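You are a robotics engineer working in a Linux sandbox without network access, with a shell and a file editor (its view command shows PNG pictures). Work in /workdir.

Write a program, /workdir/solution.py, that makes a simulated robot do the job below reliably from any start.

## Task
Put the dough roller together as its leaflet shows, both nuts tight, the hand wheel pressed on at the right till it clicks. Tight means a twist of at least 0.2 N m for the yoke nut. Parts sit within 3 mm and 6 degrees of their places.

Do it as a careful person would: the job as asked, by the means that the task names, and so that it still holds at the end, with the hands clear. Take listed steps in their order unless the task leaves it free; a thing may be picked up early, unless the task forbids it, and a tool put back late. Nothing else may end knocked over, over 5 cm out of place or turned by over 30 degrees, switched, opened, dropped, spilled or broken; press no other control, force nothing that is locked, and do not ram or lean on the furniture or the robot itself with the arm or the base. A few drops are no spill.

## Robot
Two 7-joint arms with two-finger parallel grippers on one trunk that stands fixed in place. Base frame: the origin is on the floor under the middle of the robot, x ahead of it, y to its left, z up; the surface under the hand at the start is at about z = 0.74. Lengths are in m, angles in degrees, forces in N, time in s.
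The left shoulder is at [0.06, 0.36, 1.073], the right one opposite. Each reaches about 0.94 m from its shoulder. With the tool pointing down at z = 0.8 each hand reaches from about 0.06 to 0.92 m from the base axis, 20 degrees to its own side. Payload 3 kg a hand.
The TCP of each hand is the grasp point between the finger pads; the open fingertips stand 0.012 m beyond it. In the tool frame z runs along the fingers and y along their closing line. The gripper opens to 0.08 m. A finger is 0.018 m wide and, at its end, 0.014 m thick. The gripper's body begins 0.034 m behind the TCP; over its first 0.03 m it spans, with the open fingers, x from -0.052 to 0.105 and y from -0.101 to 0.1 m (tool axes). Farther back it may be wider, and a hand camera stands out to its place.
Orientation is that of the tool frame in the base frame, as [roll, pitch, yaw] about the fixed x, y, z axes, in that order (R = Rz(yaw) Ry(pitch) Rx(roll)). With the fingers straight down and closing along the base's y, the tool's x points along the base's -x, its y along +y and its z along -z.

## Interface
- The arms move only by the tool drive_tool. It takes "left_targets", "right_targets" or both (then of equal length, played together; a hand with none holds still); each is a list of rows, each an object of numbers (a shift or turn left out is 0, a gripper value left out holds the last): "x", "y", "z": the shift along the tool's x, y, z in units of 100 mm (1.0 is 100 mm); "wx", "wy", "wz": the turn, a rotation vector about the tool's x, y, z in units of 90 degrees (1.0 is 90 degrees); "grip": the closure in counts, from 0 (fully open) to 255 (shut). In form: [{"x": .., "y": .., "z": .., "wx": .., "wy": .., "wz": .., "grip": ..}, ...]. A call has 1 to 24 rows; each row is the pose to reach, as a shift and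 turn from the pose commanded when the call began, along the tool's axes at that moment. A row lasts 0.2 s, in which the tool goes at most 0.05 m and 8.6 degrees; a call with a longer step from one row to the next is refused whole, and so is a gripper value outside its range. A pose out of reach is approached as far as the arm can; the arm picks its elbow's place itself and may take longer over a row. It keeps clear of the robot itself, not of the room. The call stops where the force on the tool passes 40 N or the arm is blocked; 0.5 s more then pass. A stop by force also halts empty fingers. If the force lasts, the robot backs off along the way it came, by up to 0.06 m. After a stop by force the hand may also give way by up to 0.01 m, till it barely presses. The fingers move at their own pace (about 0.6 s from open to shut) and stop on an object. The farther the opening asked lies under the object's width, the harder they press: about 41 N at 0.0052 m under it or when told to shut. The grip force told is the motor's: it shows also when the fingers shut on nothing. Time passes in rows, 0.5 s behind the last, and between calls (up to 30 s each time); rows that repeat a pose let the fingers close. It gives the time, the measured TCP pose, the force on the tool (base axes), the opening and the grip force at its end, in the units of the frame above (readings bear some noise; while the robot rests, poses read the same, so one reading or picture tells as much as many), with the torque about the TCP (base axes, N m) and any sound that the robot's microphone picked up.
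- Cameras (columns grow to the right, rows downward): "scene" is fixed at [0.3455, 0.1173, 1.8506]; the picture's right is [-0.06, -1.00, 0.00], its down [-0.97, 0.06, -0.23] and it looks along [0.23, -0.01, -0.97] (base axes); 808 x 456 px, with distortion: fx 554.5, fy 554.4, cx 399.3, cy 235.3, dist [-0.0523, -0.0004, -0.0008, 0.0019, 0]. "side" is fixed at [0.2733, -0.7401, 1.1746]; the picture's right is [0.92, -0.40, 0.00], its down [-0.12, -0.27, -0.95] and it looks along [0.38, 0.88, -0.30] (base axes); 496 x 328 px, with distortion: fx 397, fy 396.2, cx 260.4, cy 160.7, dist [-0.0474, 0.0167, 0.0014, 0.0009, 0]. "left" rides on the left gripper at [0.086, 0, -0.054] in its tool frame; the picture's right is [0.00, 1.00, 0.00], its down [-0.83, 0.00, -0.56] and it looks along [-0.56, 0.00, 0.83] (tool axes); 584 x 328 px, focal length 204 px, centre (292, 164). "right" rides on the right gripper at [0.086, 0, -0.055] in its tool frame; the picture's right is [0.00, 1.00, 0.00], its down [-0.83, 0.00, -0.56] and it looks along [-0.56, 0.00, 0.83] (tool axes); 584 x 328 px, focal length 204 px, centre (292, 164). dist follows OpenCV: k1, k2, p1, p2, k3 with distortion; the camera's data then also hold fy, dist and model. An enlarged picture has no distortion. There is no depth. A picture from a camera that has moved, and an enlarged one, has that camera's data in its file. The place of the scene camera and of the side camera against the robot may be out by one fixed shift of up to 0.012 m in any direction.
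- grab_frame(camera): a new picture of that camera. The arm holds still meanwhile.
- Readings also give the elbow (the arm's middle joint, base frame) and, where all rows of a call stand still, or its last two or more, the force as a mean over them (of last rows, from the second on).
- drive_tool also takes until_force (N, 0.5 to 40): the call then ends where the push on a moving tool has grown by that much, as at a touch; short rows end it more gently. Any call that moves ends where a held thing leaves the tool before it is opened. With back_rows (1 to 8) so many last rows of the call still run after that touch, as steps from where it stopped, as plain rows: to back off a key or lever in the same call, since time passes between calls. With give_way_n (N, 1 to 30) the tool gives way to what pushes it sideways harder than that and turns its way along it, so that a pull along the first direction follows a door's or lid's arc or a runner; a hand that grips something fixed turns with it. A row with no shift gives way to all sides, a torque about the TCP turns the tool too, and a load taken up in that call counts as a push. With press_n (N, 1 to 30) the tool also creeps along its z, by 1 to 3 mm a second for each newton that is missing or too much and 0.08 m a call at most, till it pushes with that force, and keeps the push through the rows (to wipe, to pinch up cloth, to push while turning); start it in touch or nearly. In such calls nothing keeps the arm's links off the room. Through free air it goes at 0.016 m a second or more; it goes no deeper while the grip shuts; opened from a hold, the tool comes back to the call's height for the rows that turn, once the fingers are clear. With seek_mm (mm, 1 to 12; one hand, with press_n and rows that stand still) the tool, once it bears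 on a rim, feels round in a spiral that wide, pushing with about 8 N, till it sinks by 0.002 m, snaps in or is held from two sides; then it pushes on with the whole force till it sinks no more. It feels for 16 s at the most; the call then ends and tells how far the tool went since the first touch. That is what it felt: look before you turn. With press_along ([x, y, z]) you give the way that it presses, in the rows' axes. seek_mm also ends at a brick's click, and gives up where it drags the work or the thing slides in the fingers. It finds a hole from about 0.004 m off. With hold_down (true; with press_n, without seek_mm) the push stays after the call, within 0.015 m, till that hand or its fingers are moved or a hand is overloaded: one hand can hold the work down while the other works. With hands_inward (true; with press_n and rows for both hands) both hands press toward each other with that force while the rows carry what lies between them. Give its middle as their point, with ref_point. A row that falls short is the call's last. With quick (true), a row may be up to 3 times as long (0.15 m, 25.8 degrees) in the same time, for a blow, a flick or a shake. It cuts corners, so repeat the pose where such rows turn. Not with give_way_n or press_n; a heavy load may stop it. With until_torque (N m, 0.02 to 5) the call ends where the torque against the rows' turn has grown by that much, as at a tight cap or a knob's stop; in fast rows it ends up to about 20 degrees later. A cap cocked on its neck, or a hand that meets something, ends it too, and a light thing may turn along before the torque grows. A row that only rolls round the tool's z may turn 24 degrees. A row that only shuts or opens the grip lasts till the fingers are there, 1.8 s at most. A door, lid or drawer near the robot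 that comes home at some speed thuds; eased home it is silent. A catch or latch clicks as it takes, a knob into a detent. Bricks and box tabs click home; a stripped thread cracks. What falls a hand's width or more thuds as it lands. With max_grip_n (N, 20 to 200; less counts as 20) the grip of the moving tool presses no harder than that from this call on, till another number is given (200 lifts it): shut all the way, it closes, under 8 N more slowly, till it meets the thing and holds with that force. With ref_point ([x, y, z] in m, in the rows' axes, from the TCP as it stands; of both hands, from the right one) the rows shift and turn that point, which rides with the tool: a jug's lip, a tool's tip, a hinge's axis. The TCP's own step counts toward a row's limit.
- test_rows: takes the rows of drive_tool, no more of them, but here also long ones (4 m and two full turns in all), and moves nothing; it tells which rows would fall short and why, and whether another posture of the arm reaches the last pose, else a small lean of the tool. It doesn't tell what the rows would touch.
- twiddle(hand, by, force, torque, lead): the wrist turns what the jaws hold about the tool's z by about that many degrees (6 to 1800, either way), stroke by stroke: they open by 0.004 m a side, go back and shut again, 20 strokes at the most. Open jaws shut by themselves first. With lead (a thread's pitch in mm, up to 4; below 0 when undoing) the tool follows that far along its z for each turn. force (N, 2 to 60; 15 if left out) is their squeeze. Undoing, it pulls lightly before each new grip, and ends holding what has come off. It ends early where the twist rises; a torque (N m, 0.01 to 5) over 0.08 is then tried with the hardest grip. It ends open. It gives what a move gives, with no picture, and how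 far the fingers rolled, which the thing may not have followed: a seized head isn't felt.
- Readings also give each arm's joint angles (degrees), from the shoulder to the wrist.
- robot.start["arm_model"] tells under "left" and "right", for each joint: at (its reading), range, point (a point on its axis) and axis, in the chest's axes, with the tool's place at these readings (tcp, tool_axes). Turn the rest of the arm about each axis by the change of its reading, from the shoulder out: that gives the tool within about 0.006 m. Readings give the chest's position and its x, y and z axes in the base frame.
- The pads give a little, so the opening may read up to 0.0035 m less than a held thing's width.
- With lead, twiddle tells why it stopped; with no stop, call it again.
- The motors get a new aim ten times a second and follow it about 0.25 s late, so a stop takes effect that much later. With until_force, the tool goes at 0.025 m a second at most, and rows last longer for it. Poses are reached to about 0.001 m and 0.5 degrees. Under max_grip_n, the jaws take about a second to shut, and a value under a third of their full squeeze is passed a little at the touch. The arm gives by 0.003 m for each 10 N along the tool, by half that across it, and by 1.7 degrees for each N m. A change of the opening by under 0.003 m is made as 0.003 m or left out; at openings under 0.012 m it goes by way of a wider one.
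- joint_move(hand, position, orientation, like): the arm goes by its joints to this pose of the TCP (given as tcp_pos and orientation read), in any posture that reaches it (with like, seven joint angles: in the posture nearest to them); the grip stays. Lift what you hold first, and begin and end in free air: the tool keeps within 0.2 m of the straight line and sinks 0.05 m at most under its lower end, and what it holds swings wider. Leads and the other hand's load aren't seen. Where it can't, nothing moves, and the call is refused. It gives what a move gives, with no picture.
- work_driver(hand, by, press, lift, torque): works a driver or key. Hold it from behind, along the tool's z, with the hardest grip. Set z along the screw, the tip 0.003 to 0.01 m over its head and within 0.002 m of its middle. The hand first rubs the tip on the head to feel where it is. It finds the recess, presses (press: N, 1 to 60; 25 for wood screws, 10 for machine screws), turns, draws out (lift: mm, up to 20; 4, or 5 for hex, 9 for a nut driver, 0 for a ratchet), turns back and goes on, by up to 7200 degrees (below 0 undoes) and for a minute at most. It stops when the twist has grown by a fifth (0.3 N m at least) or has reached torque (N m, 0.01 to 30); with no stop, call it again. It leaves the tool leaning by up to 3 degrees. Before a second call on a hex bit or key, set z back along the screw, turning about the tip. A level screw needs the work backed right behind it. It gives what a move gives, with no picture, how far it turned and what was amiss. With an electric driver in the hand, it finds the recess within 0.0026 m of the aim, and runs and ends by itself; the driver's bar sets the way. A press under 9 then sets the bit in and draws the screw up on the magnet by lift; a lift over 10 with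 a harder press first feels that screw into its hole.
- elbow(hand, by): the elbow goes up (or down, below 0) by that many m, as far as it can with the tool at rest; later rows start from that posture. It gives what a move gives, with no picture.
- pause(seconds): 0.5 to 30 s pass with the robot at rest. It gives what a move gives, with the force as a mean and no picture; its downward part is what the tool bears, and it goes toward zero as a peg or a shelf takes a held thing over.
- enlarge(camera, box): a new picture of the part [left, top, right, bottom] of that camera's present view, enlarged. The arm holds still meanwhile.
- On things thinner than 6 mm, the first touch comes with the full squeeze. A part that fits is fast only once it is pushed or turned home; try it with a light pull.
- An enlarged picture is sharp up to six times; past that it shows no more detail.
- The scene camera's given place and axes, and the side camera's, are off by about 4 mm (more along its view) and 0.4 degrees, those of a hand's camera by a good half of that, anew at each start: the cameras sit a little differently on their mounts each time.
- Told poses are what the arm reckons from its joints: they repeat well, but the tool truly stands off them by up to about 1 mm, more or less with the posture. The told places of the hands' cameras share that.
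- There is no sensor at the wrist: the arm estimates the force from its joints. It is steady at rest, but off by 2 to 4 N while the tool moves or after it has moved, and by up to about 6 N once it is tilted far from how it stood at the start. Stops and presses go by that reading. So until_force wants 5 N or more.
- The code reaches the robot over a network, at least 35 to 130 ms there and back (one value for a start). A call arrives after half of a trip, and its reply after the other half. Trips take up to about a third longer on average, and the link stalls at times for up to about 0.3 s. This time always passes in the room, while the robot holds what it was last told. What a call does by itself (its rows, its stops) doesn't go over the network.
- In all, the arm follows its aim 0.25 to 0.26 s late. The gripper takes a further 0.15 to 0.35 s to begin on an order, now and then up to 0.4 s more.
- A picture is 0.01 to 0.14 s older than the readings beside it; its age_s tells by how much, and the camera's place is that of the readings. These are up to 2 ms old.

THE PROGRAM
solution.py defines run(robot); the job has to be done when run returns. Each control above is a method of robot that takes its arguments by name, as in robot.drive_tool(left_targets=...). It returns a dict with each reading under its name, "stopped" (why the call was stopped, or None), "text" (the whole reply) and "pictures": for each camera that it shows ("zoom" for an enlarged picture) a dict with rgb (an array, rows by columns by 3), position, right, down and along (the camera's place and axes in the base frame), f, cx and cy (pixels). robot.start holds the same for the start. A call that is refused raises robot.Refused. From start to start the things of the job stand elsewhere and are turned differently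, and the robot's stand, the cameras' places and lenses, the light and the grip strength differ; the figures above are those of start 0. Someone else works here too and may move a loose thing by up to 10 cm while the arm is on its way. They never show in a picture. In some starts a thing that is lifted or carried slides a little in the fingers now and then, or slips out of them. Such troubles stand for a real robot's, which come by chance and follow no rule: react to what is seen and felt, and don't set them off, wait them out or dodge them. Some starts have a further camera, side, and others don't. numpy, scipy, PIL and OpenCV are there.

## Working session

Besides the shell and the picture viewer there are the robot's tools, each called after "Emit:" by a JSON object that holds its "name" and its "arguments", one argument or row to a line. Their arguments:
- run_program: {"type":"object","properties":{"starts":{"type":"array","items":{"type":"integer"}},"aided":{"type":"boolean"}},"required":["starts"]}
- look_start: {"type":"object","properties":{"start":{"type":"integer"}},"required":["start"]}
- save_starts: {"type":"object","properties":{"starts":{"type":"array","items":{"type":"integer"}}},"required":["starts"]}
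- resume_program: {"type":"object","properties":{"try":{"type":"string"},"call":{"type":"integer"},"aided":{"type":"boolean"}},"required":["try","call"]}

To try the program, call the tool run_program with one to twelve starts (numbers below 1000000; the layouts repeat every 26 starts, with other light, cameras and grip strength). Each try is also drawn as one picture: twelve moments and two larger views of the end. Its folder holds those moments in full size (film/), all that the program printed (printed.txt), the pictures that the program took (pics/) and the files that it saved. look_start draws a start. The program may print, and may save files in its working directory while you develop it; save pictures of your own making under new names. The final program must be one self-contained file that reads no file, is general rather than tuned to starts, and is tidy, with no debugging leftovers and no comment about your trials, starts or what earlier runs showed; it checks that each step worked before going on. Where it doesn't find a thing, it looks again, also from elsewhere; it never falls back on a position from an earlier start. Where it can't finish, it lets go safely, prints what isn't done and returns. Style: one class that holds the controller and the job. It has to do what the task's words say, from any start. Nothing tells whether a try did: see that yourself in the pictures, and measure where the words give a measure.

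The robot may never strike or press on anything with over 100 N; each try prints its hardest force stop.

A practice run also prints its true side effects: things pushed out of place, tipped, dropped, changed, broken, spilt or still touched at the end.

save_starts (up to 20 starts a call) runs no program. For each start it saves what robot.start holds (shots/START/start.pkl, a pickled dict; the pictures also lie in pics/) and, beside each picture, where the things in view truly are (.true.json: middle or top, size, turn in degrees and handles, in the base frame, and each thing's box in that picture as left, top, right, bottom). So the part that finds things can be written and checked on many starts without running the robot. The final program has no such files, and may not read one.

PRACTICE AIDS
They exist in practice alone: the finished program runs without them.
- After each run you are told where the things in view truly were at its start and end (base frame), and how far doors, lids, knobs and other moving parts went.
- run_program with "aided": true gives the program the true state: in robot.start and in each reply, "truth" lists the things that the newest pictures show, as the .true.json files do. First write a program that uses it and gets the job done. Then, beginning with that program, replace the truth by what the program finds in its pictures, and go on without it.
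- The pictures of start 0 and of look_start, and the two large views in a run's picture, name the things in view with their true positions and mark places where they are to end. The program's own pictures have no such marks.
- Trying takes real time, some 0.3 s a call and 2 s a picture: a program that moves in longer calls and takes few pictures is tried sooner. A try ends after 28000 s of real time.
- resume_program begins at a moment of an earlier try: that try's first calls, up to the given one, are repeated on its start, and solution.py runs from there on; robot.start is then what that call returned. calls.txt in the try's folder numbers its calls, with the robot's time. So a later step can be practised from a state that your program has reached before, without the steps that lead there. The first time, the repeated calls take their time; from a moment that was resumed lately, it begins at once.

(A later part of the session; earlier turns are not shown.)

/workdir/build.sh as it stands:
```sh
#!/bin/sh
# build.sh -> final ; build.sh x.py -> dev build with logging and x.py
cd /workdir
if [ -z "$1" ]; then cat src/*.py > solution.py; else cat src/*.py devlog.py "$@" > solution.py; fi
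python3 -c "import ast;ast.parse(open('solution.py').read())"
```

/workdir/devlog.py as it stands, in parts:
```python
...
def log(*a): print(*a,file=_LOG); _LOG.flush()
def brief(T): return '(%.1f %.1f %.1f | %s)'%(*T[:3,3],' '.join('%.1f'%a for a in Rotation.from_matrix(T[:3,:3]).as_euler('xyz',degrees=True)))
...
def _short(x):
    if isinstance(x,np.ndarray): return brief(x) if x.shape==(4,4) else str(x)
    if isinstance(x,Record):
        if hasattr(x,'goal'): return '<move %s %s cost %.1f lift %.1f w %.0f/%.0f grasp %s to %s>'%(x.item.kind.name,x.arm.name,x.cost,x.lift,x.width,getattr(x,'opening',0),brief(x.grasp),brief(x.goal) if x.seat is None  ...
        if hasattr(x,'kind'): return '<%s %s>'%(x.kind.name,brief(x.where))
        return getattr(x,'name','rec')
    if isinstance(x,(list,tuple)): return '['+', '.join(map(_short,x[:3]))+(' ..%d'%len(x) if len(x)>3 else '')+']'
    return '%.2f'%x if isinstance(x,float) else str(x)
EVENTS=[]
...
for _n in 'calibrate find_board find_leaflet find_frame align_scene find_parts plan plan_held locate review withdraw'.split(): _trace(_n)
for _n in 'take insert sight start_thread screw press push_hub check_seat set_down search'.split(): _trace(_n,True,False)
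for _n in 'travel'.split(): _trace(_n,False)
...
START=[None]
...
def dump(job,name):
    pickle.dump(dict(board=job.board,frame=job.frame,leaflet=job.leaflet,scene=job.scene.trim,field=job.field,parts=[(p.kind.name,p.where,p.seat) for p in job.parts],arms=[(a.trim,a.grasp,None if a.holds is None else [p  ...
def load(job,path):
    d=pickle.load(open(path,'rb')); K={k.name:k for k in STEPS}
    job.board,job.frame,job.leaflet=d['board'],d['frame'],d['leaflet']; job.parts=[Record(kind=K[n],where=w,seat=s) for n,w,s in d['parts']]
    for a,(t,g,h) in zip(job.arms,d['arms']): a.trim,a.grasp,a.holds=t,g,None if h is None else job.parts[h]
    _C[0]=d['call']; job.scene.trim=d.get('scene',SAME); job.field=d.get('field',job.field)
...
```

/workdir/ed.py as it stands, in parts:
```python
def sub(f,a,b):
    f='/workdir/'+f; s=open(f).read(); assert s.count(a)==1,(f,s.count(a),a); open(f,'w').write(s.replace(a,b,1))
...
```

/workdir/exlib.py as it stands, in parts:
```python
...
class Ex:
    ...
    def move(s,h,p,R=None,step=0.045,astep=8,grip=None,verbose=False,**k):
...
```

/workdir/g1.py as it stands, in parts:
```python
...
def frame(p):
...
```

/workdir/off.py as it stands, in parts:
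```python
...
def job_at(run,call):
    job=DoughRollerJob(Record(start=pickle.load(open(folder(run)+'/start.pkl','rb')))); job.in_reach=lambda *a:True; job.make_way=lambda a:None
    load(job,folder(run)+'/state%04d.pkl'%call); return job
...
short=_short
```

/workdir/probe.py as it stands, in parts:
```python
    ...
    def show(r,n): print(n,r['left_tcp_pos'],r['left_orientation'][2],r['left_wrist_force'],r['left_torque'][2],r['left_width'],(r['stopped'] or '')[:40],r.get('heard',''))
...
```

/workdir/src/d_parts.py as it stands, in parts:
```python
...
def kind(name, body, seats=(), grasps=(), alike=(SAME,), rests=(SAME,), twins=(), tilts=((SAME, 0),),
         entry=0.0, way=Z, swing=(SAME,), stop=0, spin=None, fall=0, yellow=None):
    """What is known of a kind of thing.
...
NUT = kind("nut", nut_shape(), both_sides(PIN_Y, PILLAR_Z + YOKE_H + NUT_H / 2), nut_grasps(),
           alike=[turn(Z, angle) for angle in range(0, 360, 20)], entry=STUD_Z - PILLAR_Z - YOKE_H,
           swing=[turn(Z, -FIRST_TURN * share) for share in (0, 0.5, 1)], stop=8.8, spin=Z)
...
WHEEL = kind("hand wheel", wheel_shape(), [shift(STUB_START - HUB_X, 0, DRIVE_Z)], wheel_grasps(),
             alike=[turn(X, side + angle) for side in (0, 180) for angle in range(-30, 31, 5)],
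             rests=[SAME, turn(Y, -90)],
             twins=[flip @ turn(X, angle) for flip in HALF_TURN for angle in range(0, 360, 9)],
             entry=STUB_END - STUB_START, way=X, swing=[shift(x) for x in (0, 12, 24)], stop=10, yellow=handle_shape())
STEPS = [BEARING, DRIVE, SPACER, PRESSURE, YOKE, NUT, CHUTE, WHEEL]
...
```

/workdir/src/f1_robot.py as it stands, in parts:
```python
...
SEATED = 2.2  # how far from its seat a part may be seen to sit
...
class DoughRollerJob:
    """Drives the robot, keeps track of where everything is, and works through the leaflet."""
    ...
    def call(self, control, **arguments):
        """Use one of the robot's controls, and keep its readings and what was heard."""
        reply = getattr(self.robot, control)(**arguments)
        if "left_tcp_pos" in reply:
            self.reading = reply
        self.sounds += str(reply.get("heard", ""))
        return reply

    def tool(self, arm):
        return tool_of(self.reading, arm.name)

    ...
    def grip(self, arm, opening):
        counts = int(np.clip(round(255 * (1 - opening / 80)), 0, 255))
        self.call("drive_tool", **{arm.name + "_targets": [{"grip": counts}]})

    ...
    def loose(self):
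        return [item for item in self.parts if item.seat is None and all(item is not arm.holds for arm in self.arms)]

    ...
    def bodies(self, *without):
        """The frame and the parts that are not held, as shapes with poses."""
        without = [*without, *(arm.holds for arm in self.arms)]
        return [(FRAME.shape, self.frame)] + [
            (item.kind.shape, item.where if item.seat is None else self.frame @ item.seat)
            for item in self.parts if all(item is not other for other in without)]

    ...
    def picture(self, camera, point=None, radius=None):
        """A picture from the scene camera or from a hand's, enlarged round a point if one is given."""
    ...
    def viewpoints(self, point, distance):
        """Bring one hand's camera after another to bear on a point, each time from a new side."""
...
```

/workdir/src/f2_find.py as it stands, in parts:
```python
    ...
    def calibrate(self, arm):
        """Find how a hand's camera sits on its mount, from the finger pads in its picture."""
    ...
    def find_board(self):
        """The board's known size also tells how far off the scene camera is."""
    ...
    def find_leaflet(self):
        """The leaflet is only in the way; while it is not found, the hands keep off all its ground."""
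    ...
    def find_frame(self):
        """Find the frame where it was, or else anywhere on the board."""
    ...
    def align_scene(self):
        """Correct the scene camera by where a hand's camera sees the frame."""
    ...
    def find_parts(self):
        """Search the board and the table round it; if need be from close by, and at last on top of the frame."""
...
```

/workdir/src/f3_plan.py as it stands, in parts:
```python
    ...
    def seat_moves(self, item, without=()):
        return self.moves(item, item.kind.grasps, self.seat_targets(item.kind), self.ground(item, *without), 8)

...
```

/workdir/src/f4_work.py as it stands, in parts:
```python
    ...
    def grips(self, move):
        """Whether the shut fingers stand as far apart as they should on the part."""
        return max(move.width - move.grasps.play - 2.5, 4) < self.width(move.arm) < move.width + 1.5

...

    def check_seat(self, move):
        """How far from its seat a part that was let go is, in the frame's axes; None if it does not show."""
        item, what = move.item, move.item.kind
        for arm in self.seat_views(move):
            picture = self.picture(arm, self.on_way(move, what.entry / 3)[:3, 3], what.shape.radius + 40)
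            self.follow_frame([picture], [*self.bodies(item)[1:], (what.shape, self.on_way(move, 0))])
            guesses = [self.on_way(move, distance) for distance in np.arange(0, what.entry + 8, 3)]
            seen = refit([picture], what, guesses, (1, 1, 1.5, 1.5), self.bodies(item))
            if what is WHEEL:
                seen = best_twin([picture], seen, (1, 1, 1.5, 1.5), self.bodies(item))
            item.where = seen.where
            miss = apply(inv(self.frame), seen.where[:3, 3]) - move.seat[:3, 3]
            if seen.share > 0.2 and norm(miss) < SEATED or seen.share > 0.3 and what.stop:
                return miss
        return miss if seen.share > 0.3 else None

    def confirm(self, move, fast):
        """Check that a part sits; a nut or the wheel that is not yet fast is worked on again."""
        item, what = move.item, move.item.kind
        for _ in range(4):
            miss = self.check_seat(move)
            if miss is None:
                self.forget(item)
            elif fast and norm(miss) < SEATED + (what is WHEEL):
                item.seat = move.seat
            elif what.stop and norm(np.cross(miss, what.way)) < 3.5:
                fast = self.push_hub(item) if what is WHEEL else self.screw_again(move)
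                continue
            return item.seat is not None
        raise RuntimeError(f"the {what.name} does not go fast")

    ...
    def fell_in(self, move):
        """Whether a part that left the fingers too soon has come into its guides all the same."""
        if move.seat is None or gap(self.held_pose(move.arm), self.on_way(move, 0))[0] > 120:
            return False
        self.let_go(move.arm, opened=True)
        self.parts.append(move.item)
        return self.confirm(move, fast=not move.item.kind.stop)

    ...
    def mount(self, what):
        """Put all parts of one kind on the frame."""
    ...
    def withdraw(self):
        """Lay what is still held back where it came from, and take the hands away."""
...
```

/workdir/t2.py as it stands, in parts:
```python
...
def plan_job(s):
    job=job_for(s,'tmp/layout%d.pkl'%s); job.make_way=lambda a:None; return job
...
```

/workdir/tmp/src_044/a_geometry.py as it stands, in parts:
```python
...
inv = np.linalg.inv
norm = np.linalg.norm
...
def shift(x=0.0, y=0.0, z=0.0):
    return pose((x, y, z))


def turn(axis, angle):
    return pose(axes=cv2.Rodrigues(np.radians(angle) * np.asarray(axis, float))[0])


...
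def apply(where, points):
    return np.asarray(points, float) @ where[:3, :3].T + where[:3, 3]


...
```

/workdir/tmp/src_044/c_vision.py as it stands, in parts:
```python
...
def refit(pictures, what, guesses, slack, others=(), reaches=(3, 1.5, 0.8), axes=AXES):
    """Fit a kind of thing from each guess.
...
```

```bash
cd /workdir; export OMP_NUM_THREADS=1; cat ed.py; python3 - <<'E'
from ed import *
f='src/f4_work.py'
sub(f,"move.width - move.grasps.play - 2.5, 4)","move.width - move.grasps.play - 3.5, 4)")
sub(f,'''    def check_seat(self, move):
        """How far from its seat a part that was let go is, in the frame's axes; None if it does not show."""''','''    def check_seat(self, move, share):
        """How far from its seat a part is, in the frame's axes; None if less than this share of it shows."""''')
sub(f,"if seen.share > 0.2 and norm(miss) < SEATED or seen.share > 0.3 and what.stop:","if seen.share > share and norm(miss) < SEATED or seen.share > 0.3 and what.stop:")
sub(f,"return miss if seen.share > 0.3 else None","return miss if seen.share > max(share, 0.3) else None")
sub(f,"def confirm(self, move, fast):","def confirm(self, move, fast, share=0.2):")
sub(f,"miss = self.check_seat(move)","miss = self.check_seat(move, share)")
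sub(f,"return self.confirm(move, fast=not move.item.kind.stop)","return self.confirm(move, fast=not move.item.kind.stop, share=0.37)")
sub('devlog.py',"'take insert sight start_thread screw press push_hub check_seat set_down search'","'take insert sight start_thread screw press push_hub check_seat set_down search confirm fell_in'")
E
./build.sh empty.py; python3 lint.py; cat t2.py; (timeout 560 python3 t2.py 0 1 2 3 4 5 6 > tmp/new_t2_a.txt 2>&1 &  timeout 560 python3 t2.py 7 8 9 10 11 12 > tmp/new_t2_b.txt 2>&1; wait); cat tmp/new_t2_a.txt tmp/new_t2_b.txt | cut -c1-220
```

```text
def sub(f,a,b):
    f='/workdir/'+f; s=open(f).read(); assert s.count(a)==1,(f,s.count(a),a); open(f,'w').write(s.replace(a,b,1))
def between(f,a,b,new):
    f='/workdir/'+f; s=open(f).read(); i=s.index(a); j=s.index(b,i+1) if b else len(s); open(f,'w').write(s[:i]+new+s[j:])
unused ['__init__']
no doc: ['__init__']
2100 lines
from off import *
def plan_job(s):
    job=job_for(s,'tmp/layout%d.pkl'%s); job.make_way=lambda a:None; return job
def play(job,kinds=STEPS):
    out=[]
    for what in STEPS:
        for _ in what.seats:
            for k in range(10):
                items=[p for p in job.parts if p.kind is what and p.seat is None]
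                move=job.plan(items) if what in kinds else None
                if move is None:
                    if what in kinds: out.append('FAIL '+' '.join('%s%s'%(i.kind.name,apply(inv(job.board),i.where[:3,3]).round()) for i in items))
                    items[0].seat=job.seat_targets(what)[0].seat
                    break
                item=move.item
                if move.seat is None: out.append('%s(%s %s %.0f m%.0f)'%('drag' if not move.grasps.lifts else 'rough' if move.grasps.play else 'relay',item.kind.name[:3],move.arm.name[0],move.cost,misturn(item.kind,item.where))); item.where=settled(item.kind,move.goal,job.board[2,3])
                else: out.append('%s:%s%.0f'%(what.name[:3],move.arm.name[0],move.cost)); item.seat=move.seat; break
            else: out.append('LOOP'); items[0].seat=job.seat_targets(what)[0].seat
    return out
if __name__=='__main__':
  for s in map(int,sys.argv[1:]):
    t=time.time(); out=play(plan_job(s))
    print(s,'%.0fs'%(time.time()-t),' '.join(out),flush=True)
0 15s bea:l4 rough(bea l 32 m90) relay(bea r 10 m90) bea:l5 dri:l1 spa:r0 spa:l1 pre:l0 yok:l0 yok:r1 nut:r0 nut:l0 chu:l0 chu:l1 han:r1
1 41s bea:r4 bea:l4 drag(dri l 5 m0) drag(dri l 4 m0) relay(dri l 12 m0) dri:l0 spa:l0 spa:l3 pre:l3 yok:r1 yok:l1 nut:l0 nut:l0 chu:l0 chu:l1 han:r1
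2 14s bea:l4 bea:l4 dri:l0 spa:l0 spa:r8 pre:l0 yok:r0 yok:r1 nut:l0 nut:l0 chu:l0 chu:l1 han:r1
3 22s bea:l4 rough(bea r 6 m0) bea:r4 drag(dri r 2 m0) dri:r3 spa:r0 relay(spa l 1 m0) spa:r0 pre:r5 yok:r1 yok:r2 nut:l0 nut:r2 chu:r1 chu:l1 han:r1
4 34s bea:l4 bea:l8 relay(spa l 1 m0) drag(dri l 6 m0) drag(dri l 5 m0) dri:l10 spa:l0 rough(spa l 33 m90) relay(spa r 3 m90) spa:r0 pre:l3 yok:r0 relay(yok l 2 m4) yok:r0 nut:r0 nut:l0 chu:l0 chu:l0 FAIL hand wheel[338.
5 12s bea:l5 bea:l6 dri:l1 spa:l1 spa:l3 pre:l0 yok:l0 yok:l1 nut:l2 relay(nut r 7 m0) nut:l0 chu:l1 chu:l2 han:l0
6 13s bea:l8 relay(bea l 33 m90) relay(bea r 12 m90) bea:l6 dri:l0 spa:l0 spa:l5 pre:l0 yok:l2 yok:l4 nut:l2 nut:l3 chu:l1 chu:l1 han:l0
7 24s bea:l4 bea:l11 drag(dri l 2 m0) dri:l4 spa:l0 spa:r4 pre:l1 yok:l0 rough(yok r 5 m0) yok:r0 nut:l0 nut:l1 chu:l1 chu:r1 han:r1
8 15s bea:l4 bea:l4 dri:l1 spa:l1 spa:l3 pre:l0 relay(yok l 4 m0) yok:l0 relay(yok l 1 m0) yok:l0 nut:l1 nut:l2 chu:l1 chu:l1 han:l1
9 50s bea:l4 relay(bea l 32 m90) relay(bea l 7 m90) bea:r4 relay(pre l 2 m0) drag(dri l 6 m0) drag(dri l 7 m0) relay(dri l 13 m0) dri:l0 spa:l0 relay(spa l 2 m0) spa:l0 pre:l0 yok:r0 yok:l2 nut:l0 nut:l3 chu:l0 chu:r1 ha
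10 38s bea:l6 relay(bea l 4 m0) bea:r4 drag(dri l 5 m0) drag(dri l 4 m0) relay(dri l 11 m0) dri:l0 spa:l1 spa:l1 pre:l3 relay(yok r 1 m0) yok:l0 relay(yok l 1 m0) yok:l0 nut:l0 nut:l0 chu:l0 chu:r1 han:r1
11 12s bea:l6 relay(bea l 8 m90) bea:l4 dri:l0 spa:l0 spa:l1 pre:l0 yok:r0 yok:l0 nut:l0 nut:r0 chu:r0 chu:r1 han:r1
12 12s bea:l5 bea:l9 dri:l0 spa:l0 relay(spa l 5 m90) spa:l0 pre:l0 yok:l1 yok:l2 nut:l1 nut:l1 chu:l1 chu:l2 han:l0
```

```bash
cd /workdir; cat tmp/base_t2_a.txt tmp/base_t2_b.txt | sed 's/.*nut:\(.\)/&/' | awk '{printf "%s ", $1; for(i=1;i<=NF;i++) if ($i ~ /nut|han|FAIL|wheel/) printf "%s ", $i; print ""}'; echo; cat tmp/new_t2_a.txt tmp/new_t2_b.txt | awk '{printf "%s ", $1; for(i=1;i<=NF;i++) if ($i ~ /nut|han|FAIL|wheel/) printf "%s ", $i; print ""}'; cat off.py; cat src/e_space.py
```

```text
0 nut:r0 nut:l0 han:r1 
1 nut:l0 nut:l0 han:r1 
2 nut:l0 nut:l0 han:r1 
3 nut:l0 nut:r2 han:r1 
4 nut:r0 nut:r2 FAIL hand wheel[338. 
5 nut:l2 nut:l4 han:l0 
6 nut:l2 nut:l3 han:l0 
7 nut:l0 nut:l1 han:r1 
8 nut:l1 nut:l2 han:l1 
9 nut:l0 nut:l3 han:r1 
10 nut:l0 nut:l0 han:r1 
11 nut:l0 nut:r0 han:r1 
12 nut:l1 nut:l1 han:l0 

0 nut:r0 nut:l0 han:r1 
1 nut:l0 nut:l0 han:r1 
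2 nut:l0 nut:l0 han:r1 
3 nut:l0 nut:r2 han:r1 
4 nut:r0 nut:l0 FAIL hand wheel[338. 
5 nut:l2 relay(nut nut:l0 han:l0 
6 nut:l2 nut:l3 han:l0 
7 nut:l0 nut:l1 han:r1 
8 nut:l1 nut:l2 han:l1 
9 nut:l0 nut:l3 han:r1 
10 nut:l0 nut:l0 han:r1 
11 nut:l0 nut:r0 han:r1 
12 nut:l1 nut:l1 han:l0 
import glob,pickle,time,json,sys,os
for _f in sorted(glob.glob('/workdir/src/[a-e]*_*.py')): exec(compile(open(_f).read(),_f,'exec'))
exec(compile(''.join(open(f).read() for f in sorted(glob.glob('/workdir/src/f*.py'))),'job','exec'))
os.makedirs('/workdir/tmp',exist_ok=True); _cwd=os.getcwd(); os.chdir('/workdir/tmp')
exec(open('/workdir/devlog.py').read()); os.chdir(_cwd); QUIET[0]=1
sys.path.insert(0,'/workdir')
from mont import mont
KN={'roller frame':FRAME,'bronze bearing':BEARING,'drive roller':DRIVE,'blue spacer':SPACER,'pressure roller':PRESSURE,'roller yoke':YOKE,'yoke nut':NUT,'dough chute':CHUTE,'hand wheel':WHEEL}
K={k.name:k for k in [FRAME,*STEPS,LEAFLET]}
def job_for(s,state=None):
    job=DoughRollerJob(Record(start=pickle.load(open(f'/workdir/shots/{s}/start.pkl','rb'))))
    job.in_reach=lambda *a:True
    if state: load(job,state)
    return job
def folder(run): return glob.glob('/workdir/runs/%s'%run if 'start' in run else '/workdir/runs/%s_*'%run)[0]
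def job_at(run,call):
    job=DoughRollerJob(Record(start=pickle.load(open(folder(run)+'/start.pkl','rb')))); job.in_reach=lambda *a:True; job.make_way=lambda a:None
    load(job,folder(run)+'/state%04d.pkl'%call); return job
def pic(run,n):
    p=pickle.load(open(folder(run)+'/p%04d.pkl'%n,'rb')); rgb=cv2.imdecode(p['png'],1); h=p['hand']
    return Record(rgb=rgb,view=p['view'],f=p['f'],centre=p['centre'],fingers=[] if h is None else [(finger_shape(h[0]),h[1]),(HOUSING,h[1])],slopes=slopes(rgb),n=n)
def fitrec(run,n):
    d=pickle.load(open(folder(run)+'/fit%03d.pkl'%n,'rb'))
    return Record(pics=[pic(run,k) for k in d['pics']],what=K[d['what']],guesses=d['guesses'],slack=d['slack'],others=[(CHOCKS if n=='chocks' else K[n].shape,T) for n,T in d['others'] if n],where=d['where'])
short=_short
# ----------------------------------------------------------------------------------- free space

MAP_SIZE = 1400
# Margins that may be kept round things, and what it costs to keep no more than each.
MARGINS = (1, 2, 4, 7)
CROWDING = np.array([3.0, 1.0, 0.3, 0.0])
# Balls that enclose the wrist's joint and the forearm: how far to the right and how far back.
BALL_RADIUS, BALL_GRID = 58, 5
BALLS = np.array([(-15, 0), (20, 0), (55, 0), (90, 0), (80, 70), (45, 140), (0, 210)])


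def widened(heights, radius):
    return cv2.dilate(heights, cv2.getStructuringElement(cv2.MORPH_ELLIPSE, (2 * radius + 1,) * 2))


def height_map(middle, level, bodies):
    """Heights on a 1 mm grid, once for each margin that is kept round things.

    `domes` tells, on a coarser grid, how low the middle of one of the wrist's balls may come.
    """
    origin = np.round(middle[:2]) - MAP_SIZE / 2
    heights = np.full((MAP_SIZE, MAP_SIZE), level, np.float32)
    for box in sorted((box for body in bodies for box in solids(*body)), key=lambda box: box[:, 2].max()):
        paint(heights, box[:, :2] - origin, box[:, 2].max())
    maps = [widened(heights, margin) for margin in MARGINS]
    coarse = maps[1][2::BALL_GRID, 2::BALL_GRID]
    domes = np.max([widened(coarse, ring) + np.sqrt(BALL_RADIUS ** 2 - (BALL_GRID * (ring - 0.5)) ** 2)
                    for ring in range(1, 13)], axis=0)
    return Record(origin=origin, heights=np.reshape(maps, (len(maps), -1)), domes=domes, targets={})


def clearances(ground, points):
    """For each margin and each point, how far the point is above what stands under it."""
    columns, rows = (np.clip(points[:, k] + (0.5 - ground.origin[k]), 0, MAP_SIZE - 1).astype(int) for k in (0, 1))
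    return points[:, 2] - ground.heights.take(rows * MAP_SIZE + columns, axis=1)


def headroom(ground, points):
    """The least clearance of the points, for each margin."""
    return clearances(ground, points).min(1)


def crowding(ground, points, spare=0.0):
    """The cost of having points there, and by how much of `spare` they are best raised."""
    lifts = excess(1.1, headroom(ground, points))
    costs = np.where(lifts <= spare, CROWDING + lifts / 8, np.inf)
    return costs.min(), lifts[costs.argmin()]


def skin(boxes, spacing):
    """Points all over the faces of boxes."""
    points = []
    for low, high in boxes:
        ticks = [np.linspace(a, b, int(np.ceil((b - a) / spacing)) + 1) for a, b in zip(low, high)]
        grid = np.stack(np.meshgrid(*ticks), -1).reshape(-1, 3)
        points.append(grid[((grid == low) | (grid == high)).any(1)])
    return np.vstack(points)


PALM_SKIN = skin(PALM.boxes + np.array([[-1.0], [1.0]]), 6.5)
FINGER_SKIN = skin(finger_shape(0).boxes[:4], 3.5)
HAND_CORNERS = np.vstack([corners(box) for box in (*PALM.boxes, *finger_shape(20).boxes)])


def hand_points(*widths):
    """Points all over the hand in the tool frame, with the fingers at each of these openings."""
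    fingers = np.vstack([FINGER_SKIN - Y * width / 2 for width in widths])
    return np.vstack([PALM_SKIN, fingers, fingers * (1, -1, 1)])


def lowest(tools):
    """The height of the hand's lowest corner at tool poses."""
    return (tools[..., 2, :3] @ HAND_CORNERS.T).min(-1) + tools[..., 2, 3]


def backed_off(tool, distance):
    """The tool raised as steeply as it can be with something between its fingers."""
    return pose(unit(Z - tool[:3, 1] * tool[2, 1]) * distance) @ tool


def hand_way(tool, width, room):
    """Points that the hand sweeps as it comes to a pose, opened by `room`, and closes."""
    points = hand_points(width, width + room)
    distances = (0, 25) if abs(tool[2, 1]) > 0.03 else (0,)
    return np.vstack([apply(backed_off(tool, distance), points) for distance in distances])


def varied(moves):
    """Pass over moves that are much like an earlier one."""
    passed = []
    for move in islice(moves, 400):
        tool = move.goal @ move.grasp
        if not any(other.arm is move.arm and gap(other.grasp, move.grasp)[1] < 14
                   and np.less(gap(other.goal @ other.grasp, tool), (50, 25)).all() for other in passed):
            passed.append(move)
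            yield move


def thinned(poses, count):
    """At most so many of the poses, evenly spread."""
    return [poses[index] for index in np.unique(np.linspace(0, len(poses) - 1, count).round().astype(int))]


def ranked(costs, surcharge, limit=4000):
    """Yield (total, index, details) by rising total; surcharges are worked out only as needed."""
    queue = []
    for index in np.argsort(costs)[:limit]:
        while queue and queue[0][0] <= costs[index]:
            yield heappop(queue)
        extra, details = surcharge(index)
        if np.isfinite(extra):
            heappush(queue, (costs[index] + extra, index, details))
    yield from sorted(queue)


# ----------------------------------------------------------------------------------------- arms

def tool_of(reading, name):
    return pose(np.array(reading[name + "_tcp_pos"]) * 1000,
                Rotation.from_euler("xyz", reading[name + "_orientation"], degrees=True).as_matrix())


def camera_of(start, name):
    """A camera's lens and its pose on what it is mounted on; `trim` corrects that pose."""
    data = start["pictures"][name]
    carrier = SAME if name == "scene" else tool_of(start, name)
    return Record(name=name, mount=inv(carrier) @ view_of(data), trim=SAME, f=data["f"],
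                  centre=np.array([data["cx"], data["cy"]]), barrel=data.get("dist", [0])[0],
                  size=np.array(data["rgb"].shape[1::-1]))


def arm_of(start, name):
    """An arm's camera, its links and joints, its resting places, and what it holds by which grasp."""
    model = start["arm_model"][name]
    points = np.array(model["point"]) * 1000
    side = 1 if name == "left" else -1
    hand = np.array(model["tcp"]) * 1000 - points[5]
    drop = hand @ model["tool_axes"][2]
    shoulder = points[0] + np.array(start["chest position"]) * 1000
    perches = [pose(shoulder + Z * 100) @ turn(Z, -side * angle) @ shift(275) @ DOWN for angle in range(-12, 73, 12)]
    kink = np.tan(np.arccos(abs(unit(points[5] - points[3]) @ model["axis"][4])))
    return Record(**vars(camera_of(start, name)), shoulder=shoulder, perches=perches, home=perches[0],
                  upper=norm(points[3] - points[0]), fore=norm(points[5] - points[3]),
                  kink=kink, drop=drop, crank=np.sqrt(hand @ hand - drop ** 2),
                  joints=list(zip(points, model["axis"], model["at"])),
                  twists=np.sort(side * np.array(model["range"][6])),
                  aim=tool_of(start, name), holds=None, grasp=None, width=0.0)


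def hand_motion(arm, angles):
    """How the hand moves from where the arm's model has it when the joints go to these angles."""
    result = SAME
    for (point, axis, told), angle in zip(arm.joints, angles):
        result = result @ pose(point) @ turn(axis, angle - told) @ pose(-point)
    return result


def elbow_up(arm, angles):
    """The joint angles that leave the hand where it is with the elbow on top."""
    back = inv(hand_motion(arm, angles))
    return least_squares(lambda trial: np.r_[step_of(back @ hand_motion(arm, trial)), trial[2]], angles).x


def shade(arm, tool, eye, points):
    """The share of the points that an arm with its tool upright hides from the eye."""
    wrist = tool[:3, 3] + Z * 260
    limbs = np.array([wrist - Z * 200, wrist - Z * 100, wrist, (wrist + arm.shoulder + Z * 330) / 2])
    return (norm(np.cross(limbs[:, None] - eye, unit(points - eye)), axis=2) < 115).any(0).mean()


def posture(arm, tools):
    """How the arm stands at tool poses with its elbow up, and where the balls of its wrist are."""
    along = tools[..., :3, 2]
    hub = tools[..., :3, 3] - arm.drop * along - arm.shoulder
    roll_axis = unit(hub + Z * 200)
    for _ in range(5):
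        outward = unit(roll_axis - along * dot(roll_axis, along)[..., None])
        wrist = hub - arm.crank * outward
        stretch = np.sqrt(dot(wrist, wrist))[..., None]
        way = wrist / stretch
        near = (arm.upper ** 2 - arm.fore ** 2 + stretch ** 2) / (2 * stretch)
        elbow = near * way + np.sqrt(excess(arm.upper ** 2, near ** 2)) * unit(Z - way * way[..., 2:])
        forearm, hinge = unit(wrist - elbow), unit(np.cross(Z, wrist))
        roll_axis = unit(forearm + arm.kink * np.cross(hinge, forearm))
    across = np.cross(outward, along)
    twist = np.degrees(np.arctan2(dot(outward, tools[..., :3, 1]), -dot(outward, tools[..., :3, 0])))
    middle = arm.twists.mean()
    balls = (wrist + arm.shoulder)[..., None, :] + BALLS @ np.stack([-across, -forearm], -2)
    return Record(stretch=stretch[..., 0], bend=np.degrees(np.arctan2(dot(roll_axis, outward), dot(roll_axis, along))),
                  roll=np.degrees(np.arccos(dot(across, hinge))), twist=middle + wrap(-twist - middle), balls=balls)


def wrist_room(ground, balls):
    """How far wrist and forearm are above what stands under them."""
    cells = (np.clip(balls[..., :2] - ground.origin, 0, MAP_SIZE - 1) / BALL_GRID).astype(int)
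    return (balls[..., 2] - ground.domes[cells[..., 1], cells[..., 0]]).min(-1)


def strain(arm, tools, ground):
    """How awkward tool poses are for an arm while the other is at home; infinite where it cannot take them."""
    stance = posture(arm, tools)
    stretch, room = stance.stretch, wrist_room(ground, stance.balls)
    spare = np.minimum(stance.twist - arm.twists[0], arm.twists[1] - stance.twist)
    reach, other = stance.balls[..., 0, :2] - arm.shoulder[:2], arm.home[:2, 3] * (1, -1) - arm.shoulder[:2]
    offset = other - reach * np.minimum(reach @ other / dot(reach, reach), 1)[..., None]
    apart = np.sqrt(dot(offset, offset))
    cost = (excess(stretch, 660) ** 2 / 800 + excess(270, stretch) / 20 + excess(45, spare) / 15
            + excess(23, stance.bend) / 7 + excess(stance.roll, 70) / 25 + excess(20, room) / 6
            + excess(330, apart) / 20 + (1 + tools[..., 2, 2]) * 4)
    reached = ((stretch > 220) & (stretch < arm.upper + arm.fore - 9) & (spare > 8) & (stance.bend > 7)
               & (stance.roll < 130) & (apart > 200) & (room > 2) & (tools[..., 2, 2] < -0.4))
    return np.where(reached, cost, np.inf)


def yaw_and_lean(tool):
    """Split the tool's attitude into a turn about the vertical and a lean in the turned axes."""
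    lean = unit(np.cross(-Z, tool[:3, 2])) * np.degrees(np.arccos(np.clip(-tool[2, 2], -1, 1)))
    yaw = heading(-(turn(lean, -1.0) @ tool)[:2, 0])
    return yaw, turn(Z, -yaw)[:3, :3] @ lean


def sweep(arm, start, goal):
    """Poses from over the start to over the goal, round the shoulder and the wrist's stop."""
    (yaw0, lean0), (yaw1, lean1) = yaw_and_lean(start), yaw_and_lean(goal)
    swing = wrap(heading(goal[:3, 3] - arm.shoulder) - heading(start[:3, 3] - arm.shoulder))
    expected = swing + posture(arm, goal).twist - posture(arm, start).twist
    yaw1 = yaw0 + expected + wrap(yaw1 - yaw0 - expected)
    first, last = start[:3, 3], goal[:3, 3]
    radii = [norm((end - arm.shoulder)[:2]) for end in (first, last)]
    count = int(max(norm(last - first) / 30, abs(yaw1 - yaw0) / 7.5, norm(lean1 - lean0) / 6)) + 1
    poses = []
    for share in np.linspace(0, 1, count + 1):
        place = first + share * (last - first)
        out = (place - arm.shoulder)[:2]
        place[:2] += out * excess(min(340, np.interp(share, (0, 1), radii)) / norm(out), 1)
        attitude = turn(Z, yaw0 + share * (yaw1 - yaw0)) @ turn(lean0 + share * (lean1 - lean0), 1.0) @ DOWN
        poses.append(pose(place, attitude[:3, :3]))
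    return poses


def route(arm, start, goal, ground, points, height=20):
    """A way to the goal on which the points (tool frame) stay this high over everything."""
    poses = sweep(arm, start, goal)
    rooms = np.minimum([headroom(ground, apply(tool, points))[-1] for tool in poses],
                       wrist_room(ground, posture(arm, np.array(poses)).balls))
    lifts = maximum_filter1d(excess(height, rooms), 3)
    lifts = np.minimum(np.maximum.accumulate(lifts), np.maximum.accumulate(lifts[::-1])[::-1])
    return [*(shift(z=lift) @ tool for lift, tool in zip(lifts, poses)), goal]


def in_steps(start, poses, stride, swivel=8.0):
    """Fill in poses so that no step is longer than a row may be."""
    steps = []
    for goal in poses:
        move = step_of(inv(start) @ goal)
        count = int(np.ceil(max(norm(move[:3]) / stride, norm(move[3:]) / swivel) - 1e-3))
        steps += [start @ motion(move * (k + 1) / count) for k in range(count)]
        start = goal
    return steps


def rows_for(start, poses):
    """Rows for the robot's controls; turns carry on past half a revolution."""
    rows, last = [], np.zeros(3)
    for goal in poses:
        step = step_of(inv(start) @ goal)
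        last = min((step[3:] + unit(step[3:]) * more for more in (0, -360, 360)), key=lambda way: norm(way - last))
        rows.append(dict(zip(("x", "y", "z", "wx", "wy", "wz"), map(float, (*step[:3] / 100, *last / 90)))))
    return rows
```

```bash
cd /workdir; export OMP_NUM_THREADS=1; cat > t40.py <<'E'
from t2 import *
job=plan_job(4)
print(brief(job.frame),brief(job.board))
for p in job.parts:
    if p.kind is WHEEL: print(brief(p.where), brief(inv(job.board)@p.where))
for run in ['031_start30','025_start4']:
    fs=sorted(glob.glob('runs/%s/state*.pkl'%run))
    j=job_at(run,int(fs[-1][-8:-4]))
    print(run,brief(j.frame),brief(j.board))
    w=[p for p in j.parts if p.kind is WHEEL]
    print(brief(w[0].where), brief(inv(j.board)@w[0].where))
    print([short(m) for m in j.seat_moves(w[0])[:3]])
E
python3 t40.py
```

```text
(687.0 -14.0 752.0 | 0.0 0.0 -59.6) (648.9 20.8 752.0 | 0.0 0.0 -135.0)
(482.4 -291.1 791.4 | 8.9 0.4 -134.8) (338.2 102.7 39.4 | 8.9 0.4 0.2)
031_start30 (687.3 -14.5 752.0 | -0.1 0.0 -60.2) (649.3 19.9 752.0 | 0.0 0.0 -135.4)
(479.9 -290.4 791.6 | 0.0 0.0 -135.1) (338.5 102.3 39.6 | 0.0 0.0 0.4)
['<move hand wheel right cost 2.5 lift 0.0 w 11/27 grasp (23.1 37.1 7.7 | -164.9 -7.7 177.9) to S(101.8 0.0 66.7 | 25.0 0.0 0.0)>', '<move hand wheel right cost 3.5 lift 0.0 w 11/27 grasp (22.7 37.5 4.3 | -149.8 -6.9 176.0) to S(101.8 0.0 66.7 | 30.0 0.0 0.0)>']
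025_start4 (687.0 -13.1 751.6 | 0.0 0.1 -59.7) (646.7 21.4 751.2 | 0.0 0.0 -135.0)
(480.7 -289.7 790.0 | -3.0 0.3 -135.2) (337.4 102.6 38.8 | -3.0 0.3 -0.1)
['<move hand wheel right cost 1.5 lift 0.0 w 11/27 grasp (23.4 36.2 4.6 | -164.4 -15.4 175.8) to S(101.8 0.0 66.7 | 25.0 0.0 0.0)>', '<move hand wheel right cost 3.2 lift 0.0 w 11/27 grasp (23.4 35.0 4.8 | 180.0 -16.0 180.0) to S(101.8 0.0 66.7 | 20.0 0.0 0.0)>', '<move hand wheel right cost 3.3 lift 0.0 w 11/27 grasp (22.7 37.5 4.3 | -149.8 -6.9 176.0) to S(101.8 0.0 66.7 | 30.0 0.0 0.0)>']
```

```bash
cd /workdir; cat probe.py | head -40; sed -n 420,440p runs/044_start57/calls.txt | cut -c1-150; wc -l runs/044_start57/calls.txt; ls runs/044_start57 runs/052_start57 | head -40; cat runs/044_start57/printed.txt; cat x31.py | head -60
```

```text
def run(robot):
    def show(r,n): print(n,r['left_tcp_pos'],r['left_orientation'][2],r['left_wrist_force'],r['left_torque'][2],r['left_width'],(r['stopped'] or '')[:40],r.get('heard',''))
    def D(n,z=0,w=0,rows=1): show(robot.drive_tool(left_targets=[dict(z=-z/100*(j+1)/rows,wz=w/90*(j+1)/rows) for j in range(rows)]),n)
    show(robot.start,'start')
    D('ease',3); D('pull0',5); D('down',-5)
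    for a in (10,15,20,45):
        D('turn%d'%a,0,a,6); D('pull',5); D('down',-5)
420 606.8 s drive_tool
421 607.6 s drive_tool
422 612.9 s drive_tool
423 618.2 s drive_tool
424 619.0 s drive_tool
425 621.2 s drive_tool
426 622.0 s drive_tool
427 622.9 s drive_tool
428 625.2 s drive_tool
429 626.9 s drive_tool
430 628.3 s joint_move
431 628.3 s enlarge
432 628.7 s enlarge
433 629.0 s enlarge
434 629.2 s enlarge
435 629.5 s enlarge
436 629.7 s enlarge
437 629.9 s enlarge
438 630.0 s enlarge
439 630.1 s enlarge
440 630.2 s enlarge
1024 runs/044_start57/calls.txt
runs/044_start57:
calls.txt
film
film.png
pics
printed.txt
solution.py

runs/052_start57:
calls.txt
film
film.png
printed.txt
solution.py
Stopped: a nut could not be fitted. Not fitted: 1 x nut, 2 x chute, 1 x hand wheel.
def run(robot):
    job=resume(robot,'/workdir/runs/031_start28',603); w=[p for p in job.parts if p.kind is WHEEL][0]
    m=job.plan([w]); arm=m.arm; print(_short(m))
    job.travel(arm,backed_off(w.where@m.grasp,HOVER),m.opening); job.locate(arm,w); print(job.take(m))
    H=int(open('/workdir/tmp/H').read())
    T=arm.aim; d=job.board[:3,:3]@np.array([-1,-0.5,0])
    job.drive(arm,[pose(d*40+Z*H)@T])
    rows=rows_for(arm.aim,[pose(d*20*k)@arm.aim for k in range(1,6)]); rows[0]['grip']=200
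    job.call('drive_tool',**{arm.name+'_targets':rows}); job.call('pause',seconds=6)
    arm.aim=job.tool(arm); job.grip(arm,0); print(job.holding(arm))
    try:
        job.clear_view(); job.find_frame(); job.search(job.scene,apply(job.board, list(product(range(-375, 376, 250), (-95, 140), [0]))),175)
        if job.missing(WHEEL): print('lost'); return
        job.mount(WHEEL); print('ok')
    except Exception: log(traceback.format_exc()); print(traceback.format_exc()[-600:])
    job.withdraw(); print(' '.join(EVENTS))
```

Emit:
{"name": "save_starts", "arguments": {
  "starts": [57]
}}

```text
shots/57: start.pkl, pics/000_scene.true.json, pics/000_right.true.json, pics/000_left.true.json, pics/000_side.true.json
```

```bash
cd /workdir; cat > x34.py <<'E'
def run(robot):
    START[0]=pickle.load(open('/workdir/shots/57/start.pkl','rb')); job=DoughRollerJob(Record(start=START[0])); job.robot=robot
    pickle.dump(START[0],open('start.pkl','wb')); _C[0]=430
    job.call('pause',seconds=0.5)
    for a in job.arms: a.aim=job.tool(a); job.grip(a,80)
    try:
        for a in job.arms: job.calibrate(a)
        job.find_board(); job.find_leaflet()
        job.frame=shift(467,415,752)@turn(Z,-96)
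        for what in STEPS[:5]:
            for seat in what.seats: job.parts.append(Record(kind=what,where=job.frame@seat,seat=seat))
        job.find_frame(); job.align_scene()
        best=[]
        for arm in islice(job.viewpoints(apply(job.frame,(0,0,120)),250),1):
            p=job.picture(arm)
            best=[refit([p],NUT,[job.frame@s],(1,1,1.5,1.5),job.bodies()) for s in NUT.seats]
        k=int(np.argmax([b.share for b in best])); print([b.share for b in best])
        job.parts.append(Record(kind=NUT,where=job.frame@NUT.seats[k],seat=NUT.seats[k]))
        job.find_parts(); print([_short(p) for p in job.loose()])
        for what in STEPS[5:]: job.mount(what)
        print('ok')
    except Exception: log(traceback.format_exc()); print(traceback.format_exc()[-600:])
    job.withdraw(); print(' '.join(EVENTS))
E
./build.sh x34.py
```

```text
(no output)
```

Emit:
{"name": "resume_program", "arguments": {
  "try": "044_start57",
  "call": 430
}}

```text
start 57: the program ran to its end; ended at 1120 s after 392 calls; force stops 0; side effects: none; picture: runs/057_start57/film.png
truly, at the start (base frame, m): roller frame middle [0.475, 0.42, 0.818], turned -90.0 degrees; drive roller middle [0.565, 0.686, 0.772], turned 0.0 degrees; pressure roller middle [0.495, 0.695, 0.772], turned 0.0 degrees; bronze bearing middle [0.587, 0.535, 0.763], turned 109.0 degrees; blue spacer middle [0.282, 0.516, 0.77], turned -55.0 degrees; roller yoke middle [0.336, 0.452, 0.758], turned 164.0 degrees; dough chute middle [0.343, 0.661, 0.759], turned 99.0 degrees; bronze bearing middle [0.439, 0.69, 0.763], turned -88.0 degrees; blue spacer middle [0.351, 0.333, 0.77], turned 152.0 degrees; roller yoke middle [0.378, 0.05, 0.758], turned -142.0 degrees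; dough chute middle [0.327, 0.171, 0.759], turned -102.0 degrees; yoke nut middle [0.44, 0.281, 0.759], turned -11.0 degrees; yoke nut middle [0.458, 0.188, 0.759], turned 59.0 degrees; hand wheel middle [0.546, 0.074, 0.792], turned 180.0 degrees; dough roller board middle [0.445, 0.42, 0.755], turned -90.0 degrees; dough roller leaflet middle [0.723, 0.432, 0.873], turned -90.0 degrees
truly, at the end (base frame, m): roller frame middle [0.467, 0.414, 0.818], turned -97.0 degrees; drive roller middle [0.466, 0.407, 0.819], turned -6.0 degrees; pressure roller middle [0.466, 0.415, 0.855], turned -7.0 degrees; bronze bearing middle [0.458, 0.34, 0.808], turned 84.0 degrees; blue spacer middle [0.475, 0.489, 0.837], turned -97.0 degrees; roller yoke middle [0.476, 0.488, 0.869], turned 83.0 degrees; dough chute middle [0.515, 0.409, 0.837], turned 83.0 degrees; bronze bearing middle [0.475, 0.49, 0.808], turned -97.0 degrees; blue spacer middle [0.458, 0.34, 0.837], turned -96.0 degrees; roller yoke middle [0.457, 0.339, 0.869], turned 83.0 degrees; dough chute middle [0.419, 0.42, 0.837], turned -97.0 degrees; yoke nut middle [0.477, 0.338, 0.882], turned 25.0 degrees; yoke nut middle [0.494, 0.487, 0.882], turned -11.0 degrees; hand wheel middle [0.455, 0.305, 0.819], turned -6.0 degrees; dough roller board middle [0.445, 0.42, 0.755], turned -90.0 degrees
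[np.float64(0.617884828689556), np.float64(0.025579240368917455)]
['<chute (345.3 661.1 759.4 | 0.0 0.0 98.5)>', '<chute (326.6 170.6 759.4 | 0.0 0.0 77.3)>', '<hand wheel (545.5 81.6 792.0 | 9.0 0.0 -90.3)>', '<nut (467.2 351.1 885.6 | -32.0 7.4 1.7)>']
ok
```

```bash
cd /workdir; ./build.sh empty.py; du -sh runs; df -h /workdir | tail -1
```

```text
6.4G	runs
/dev/vda        252G  7.9G   74G  10% /
```

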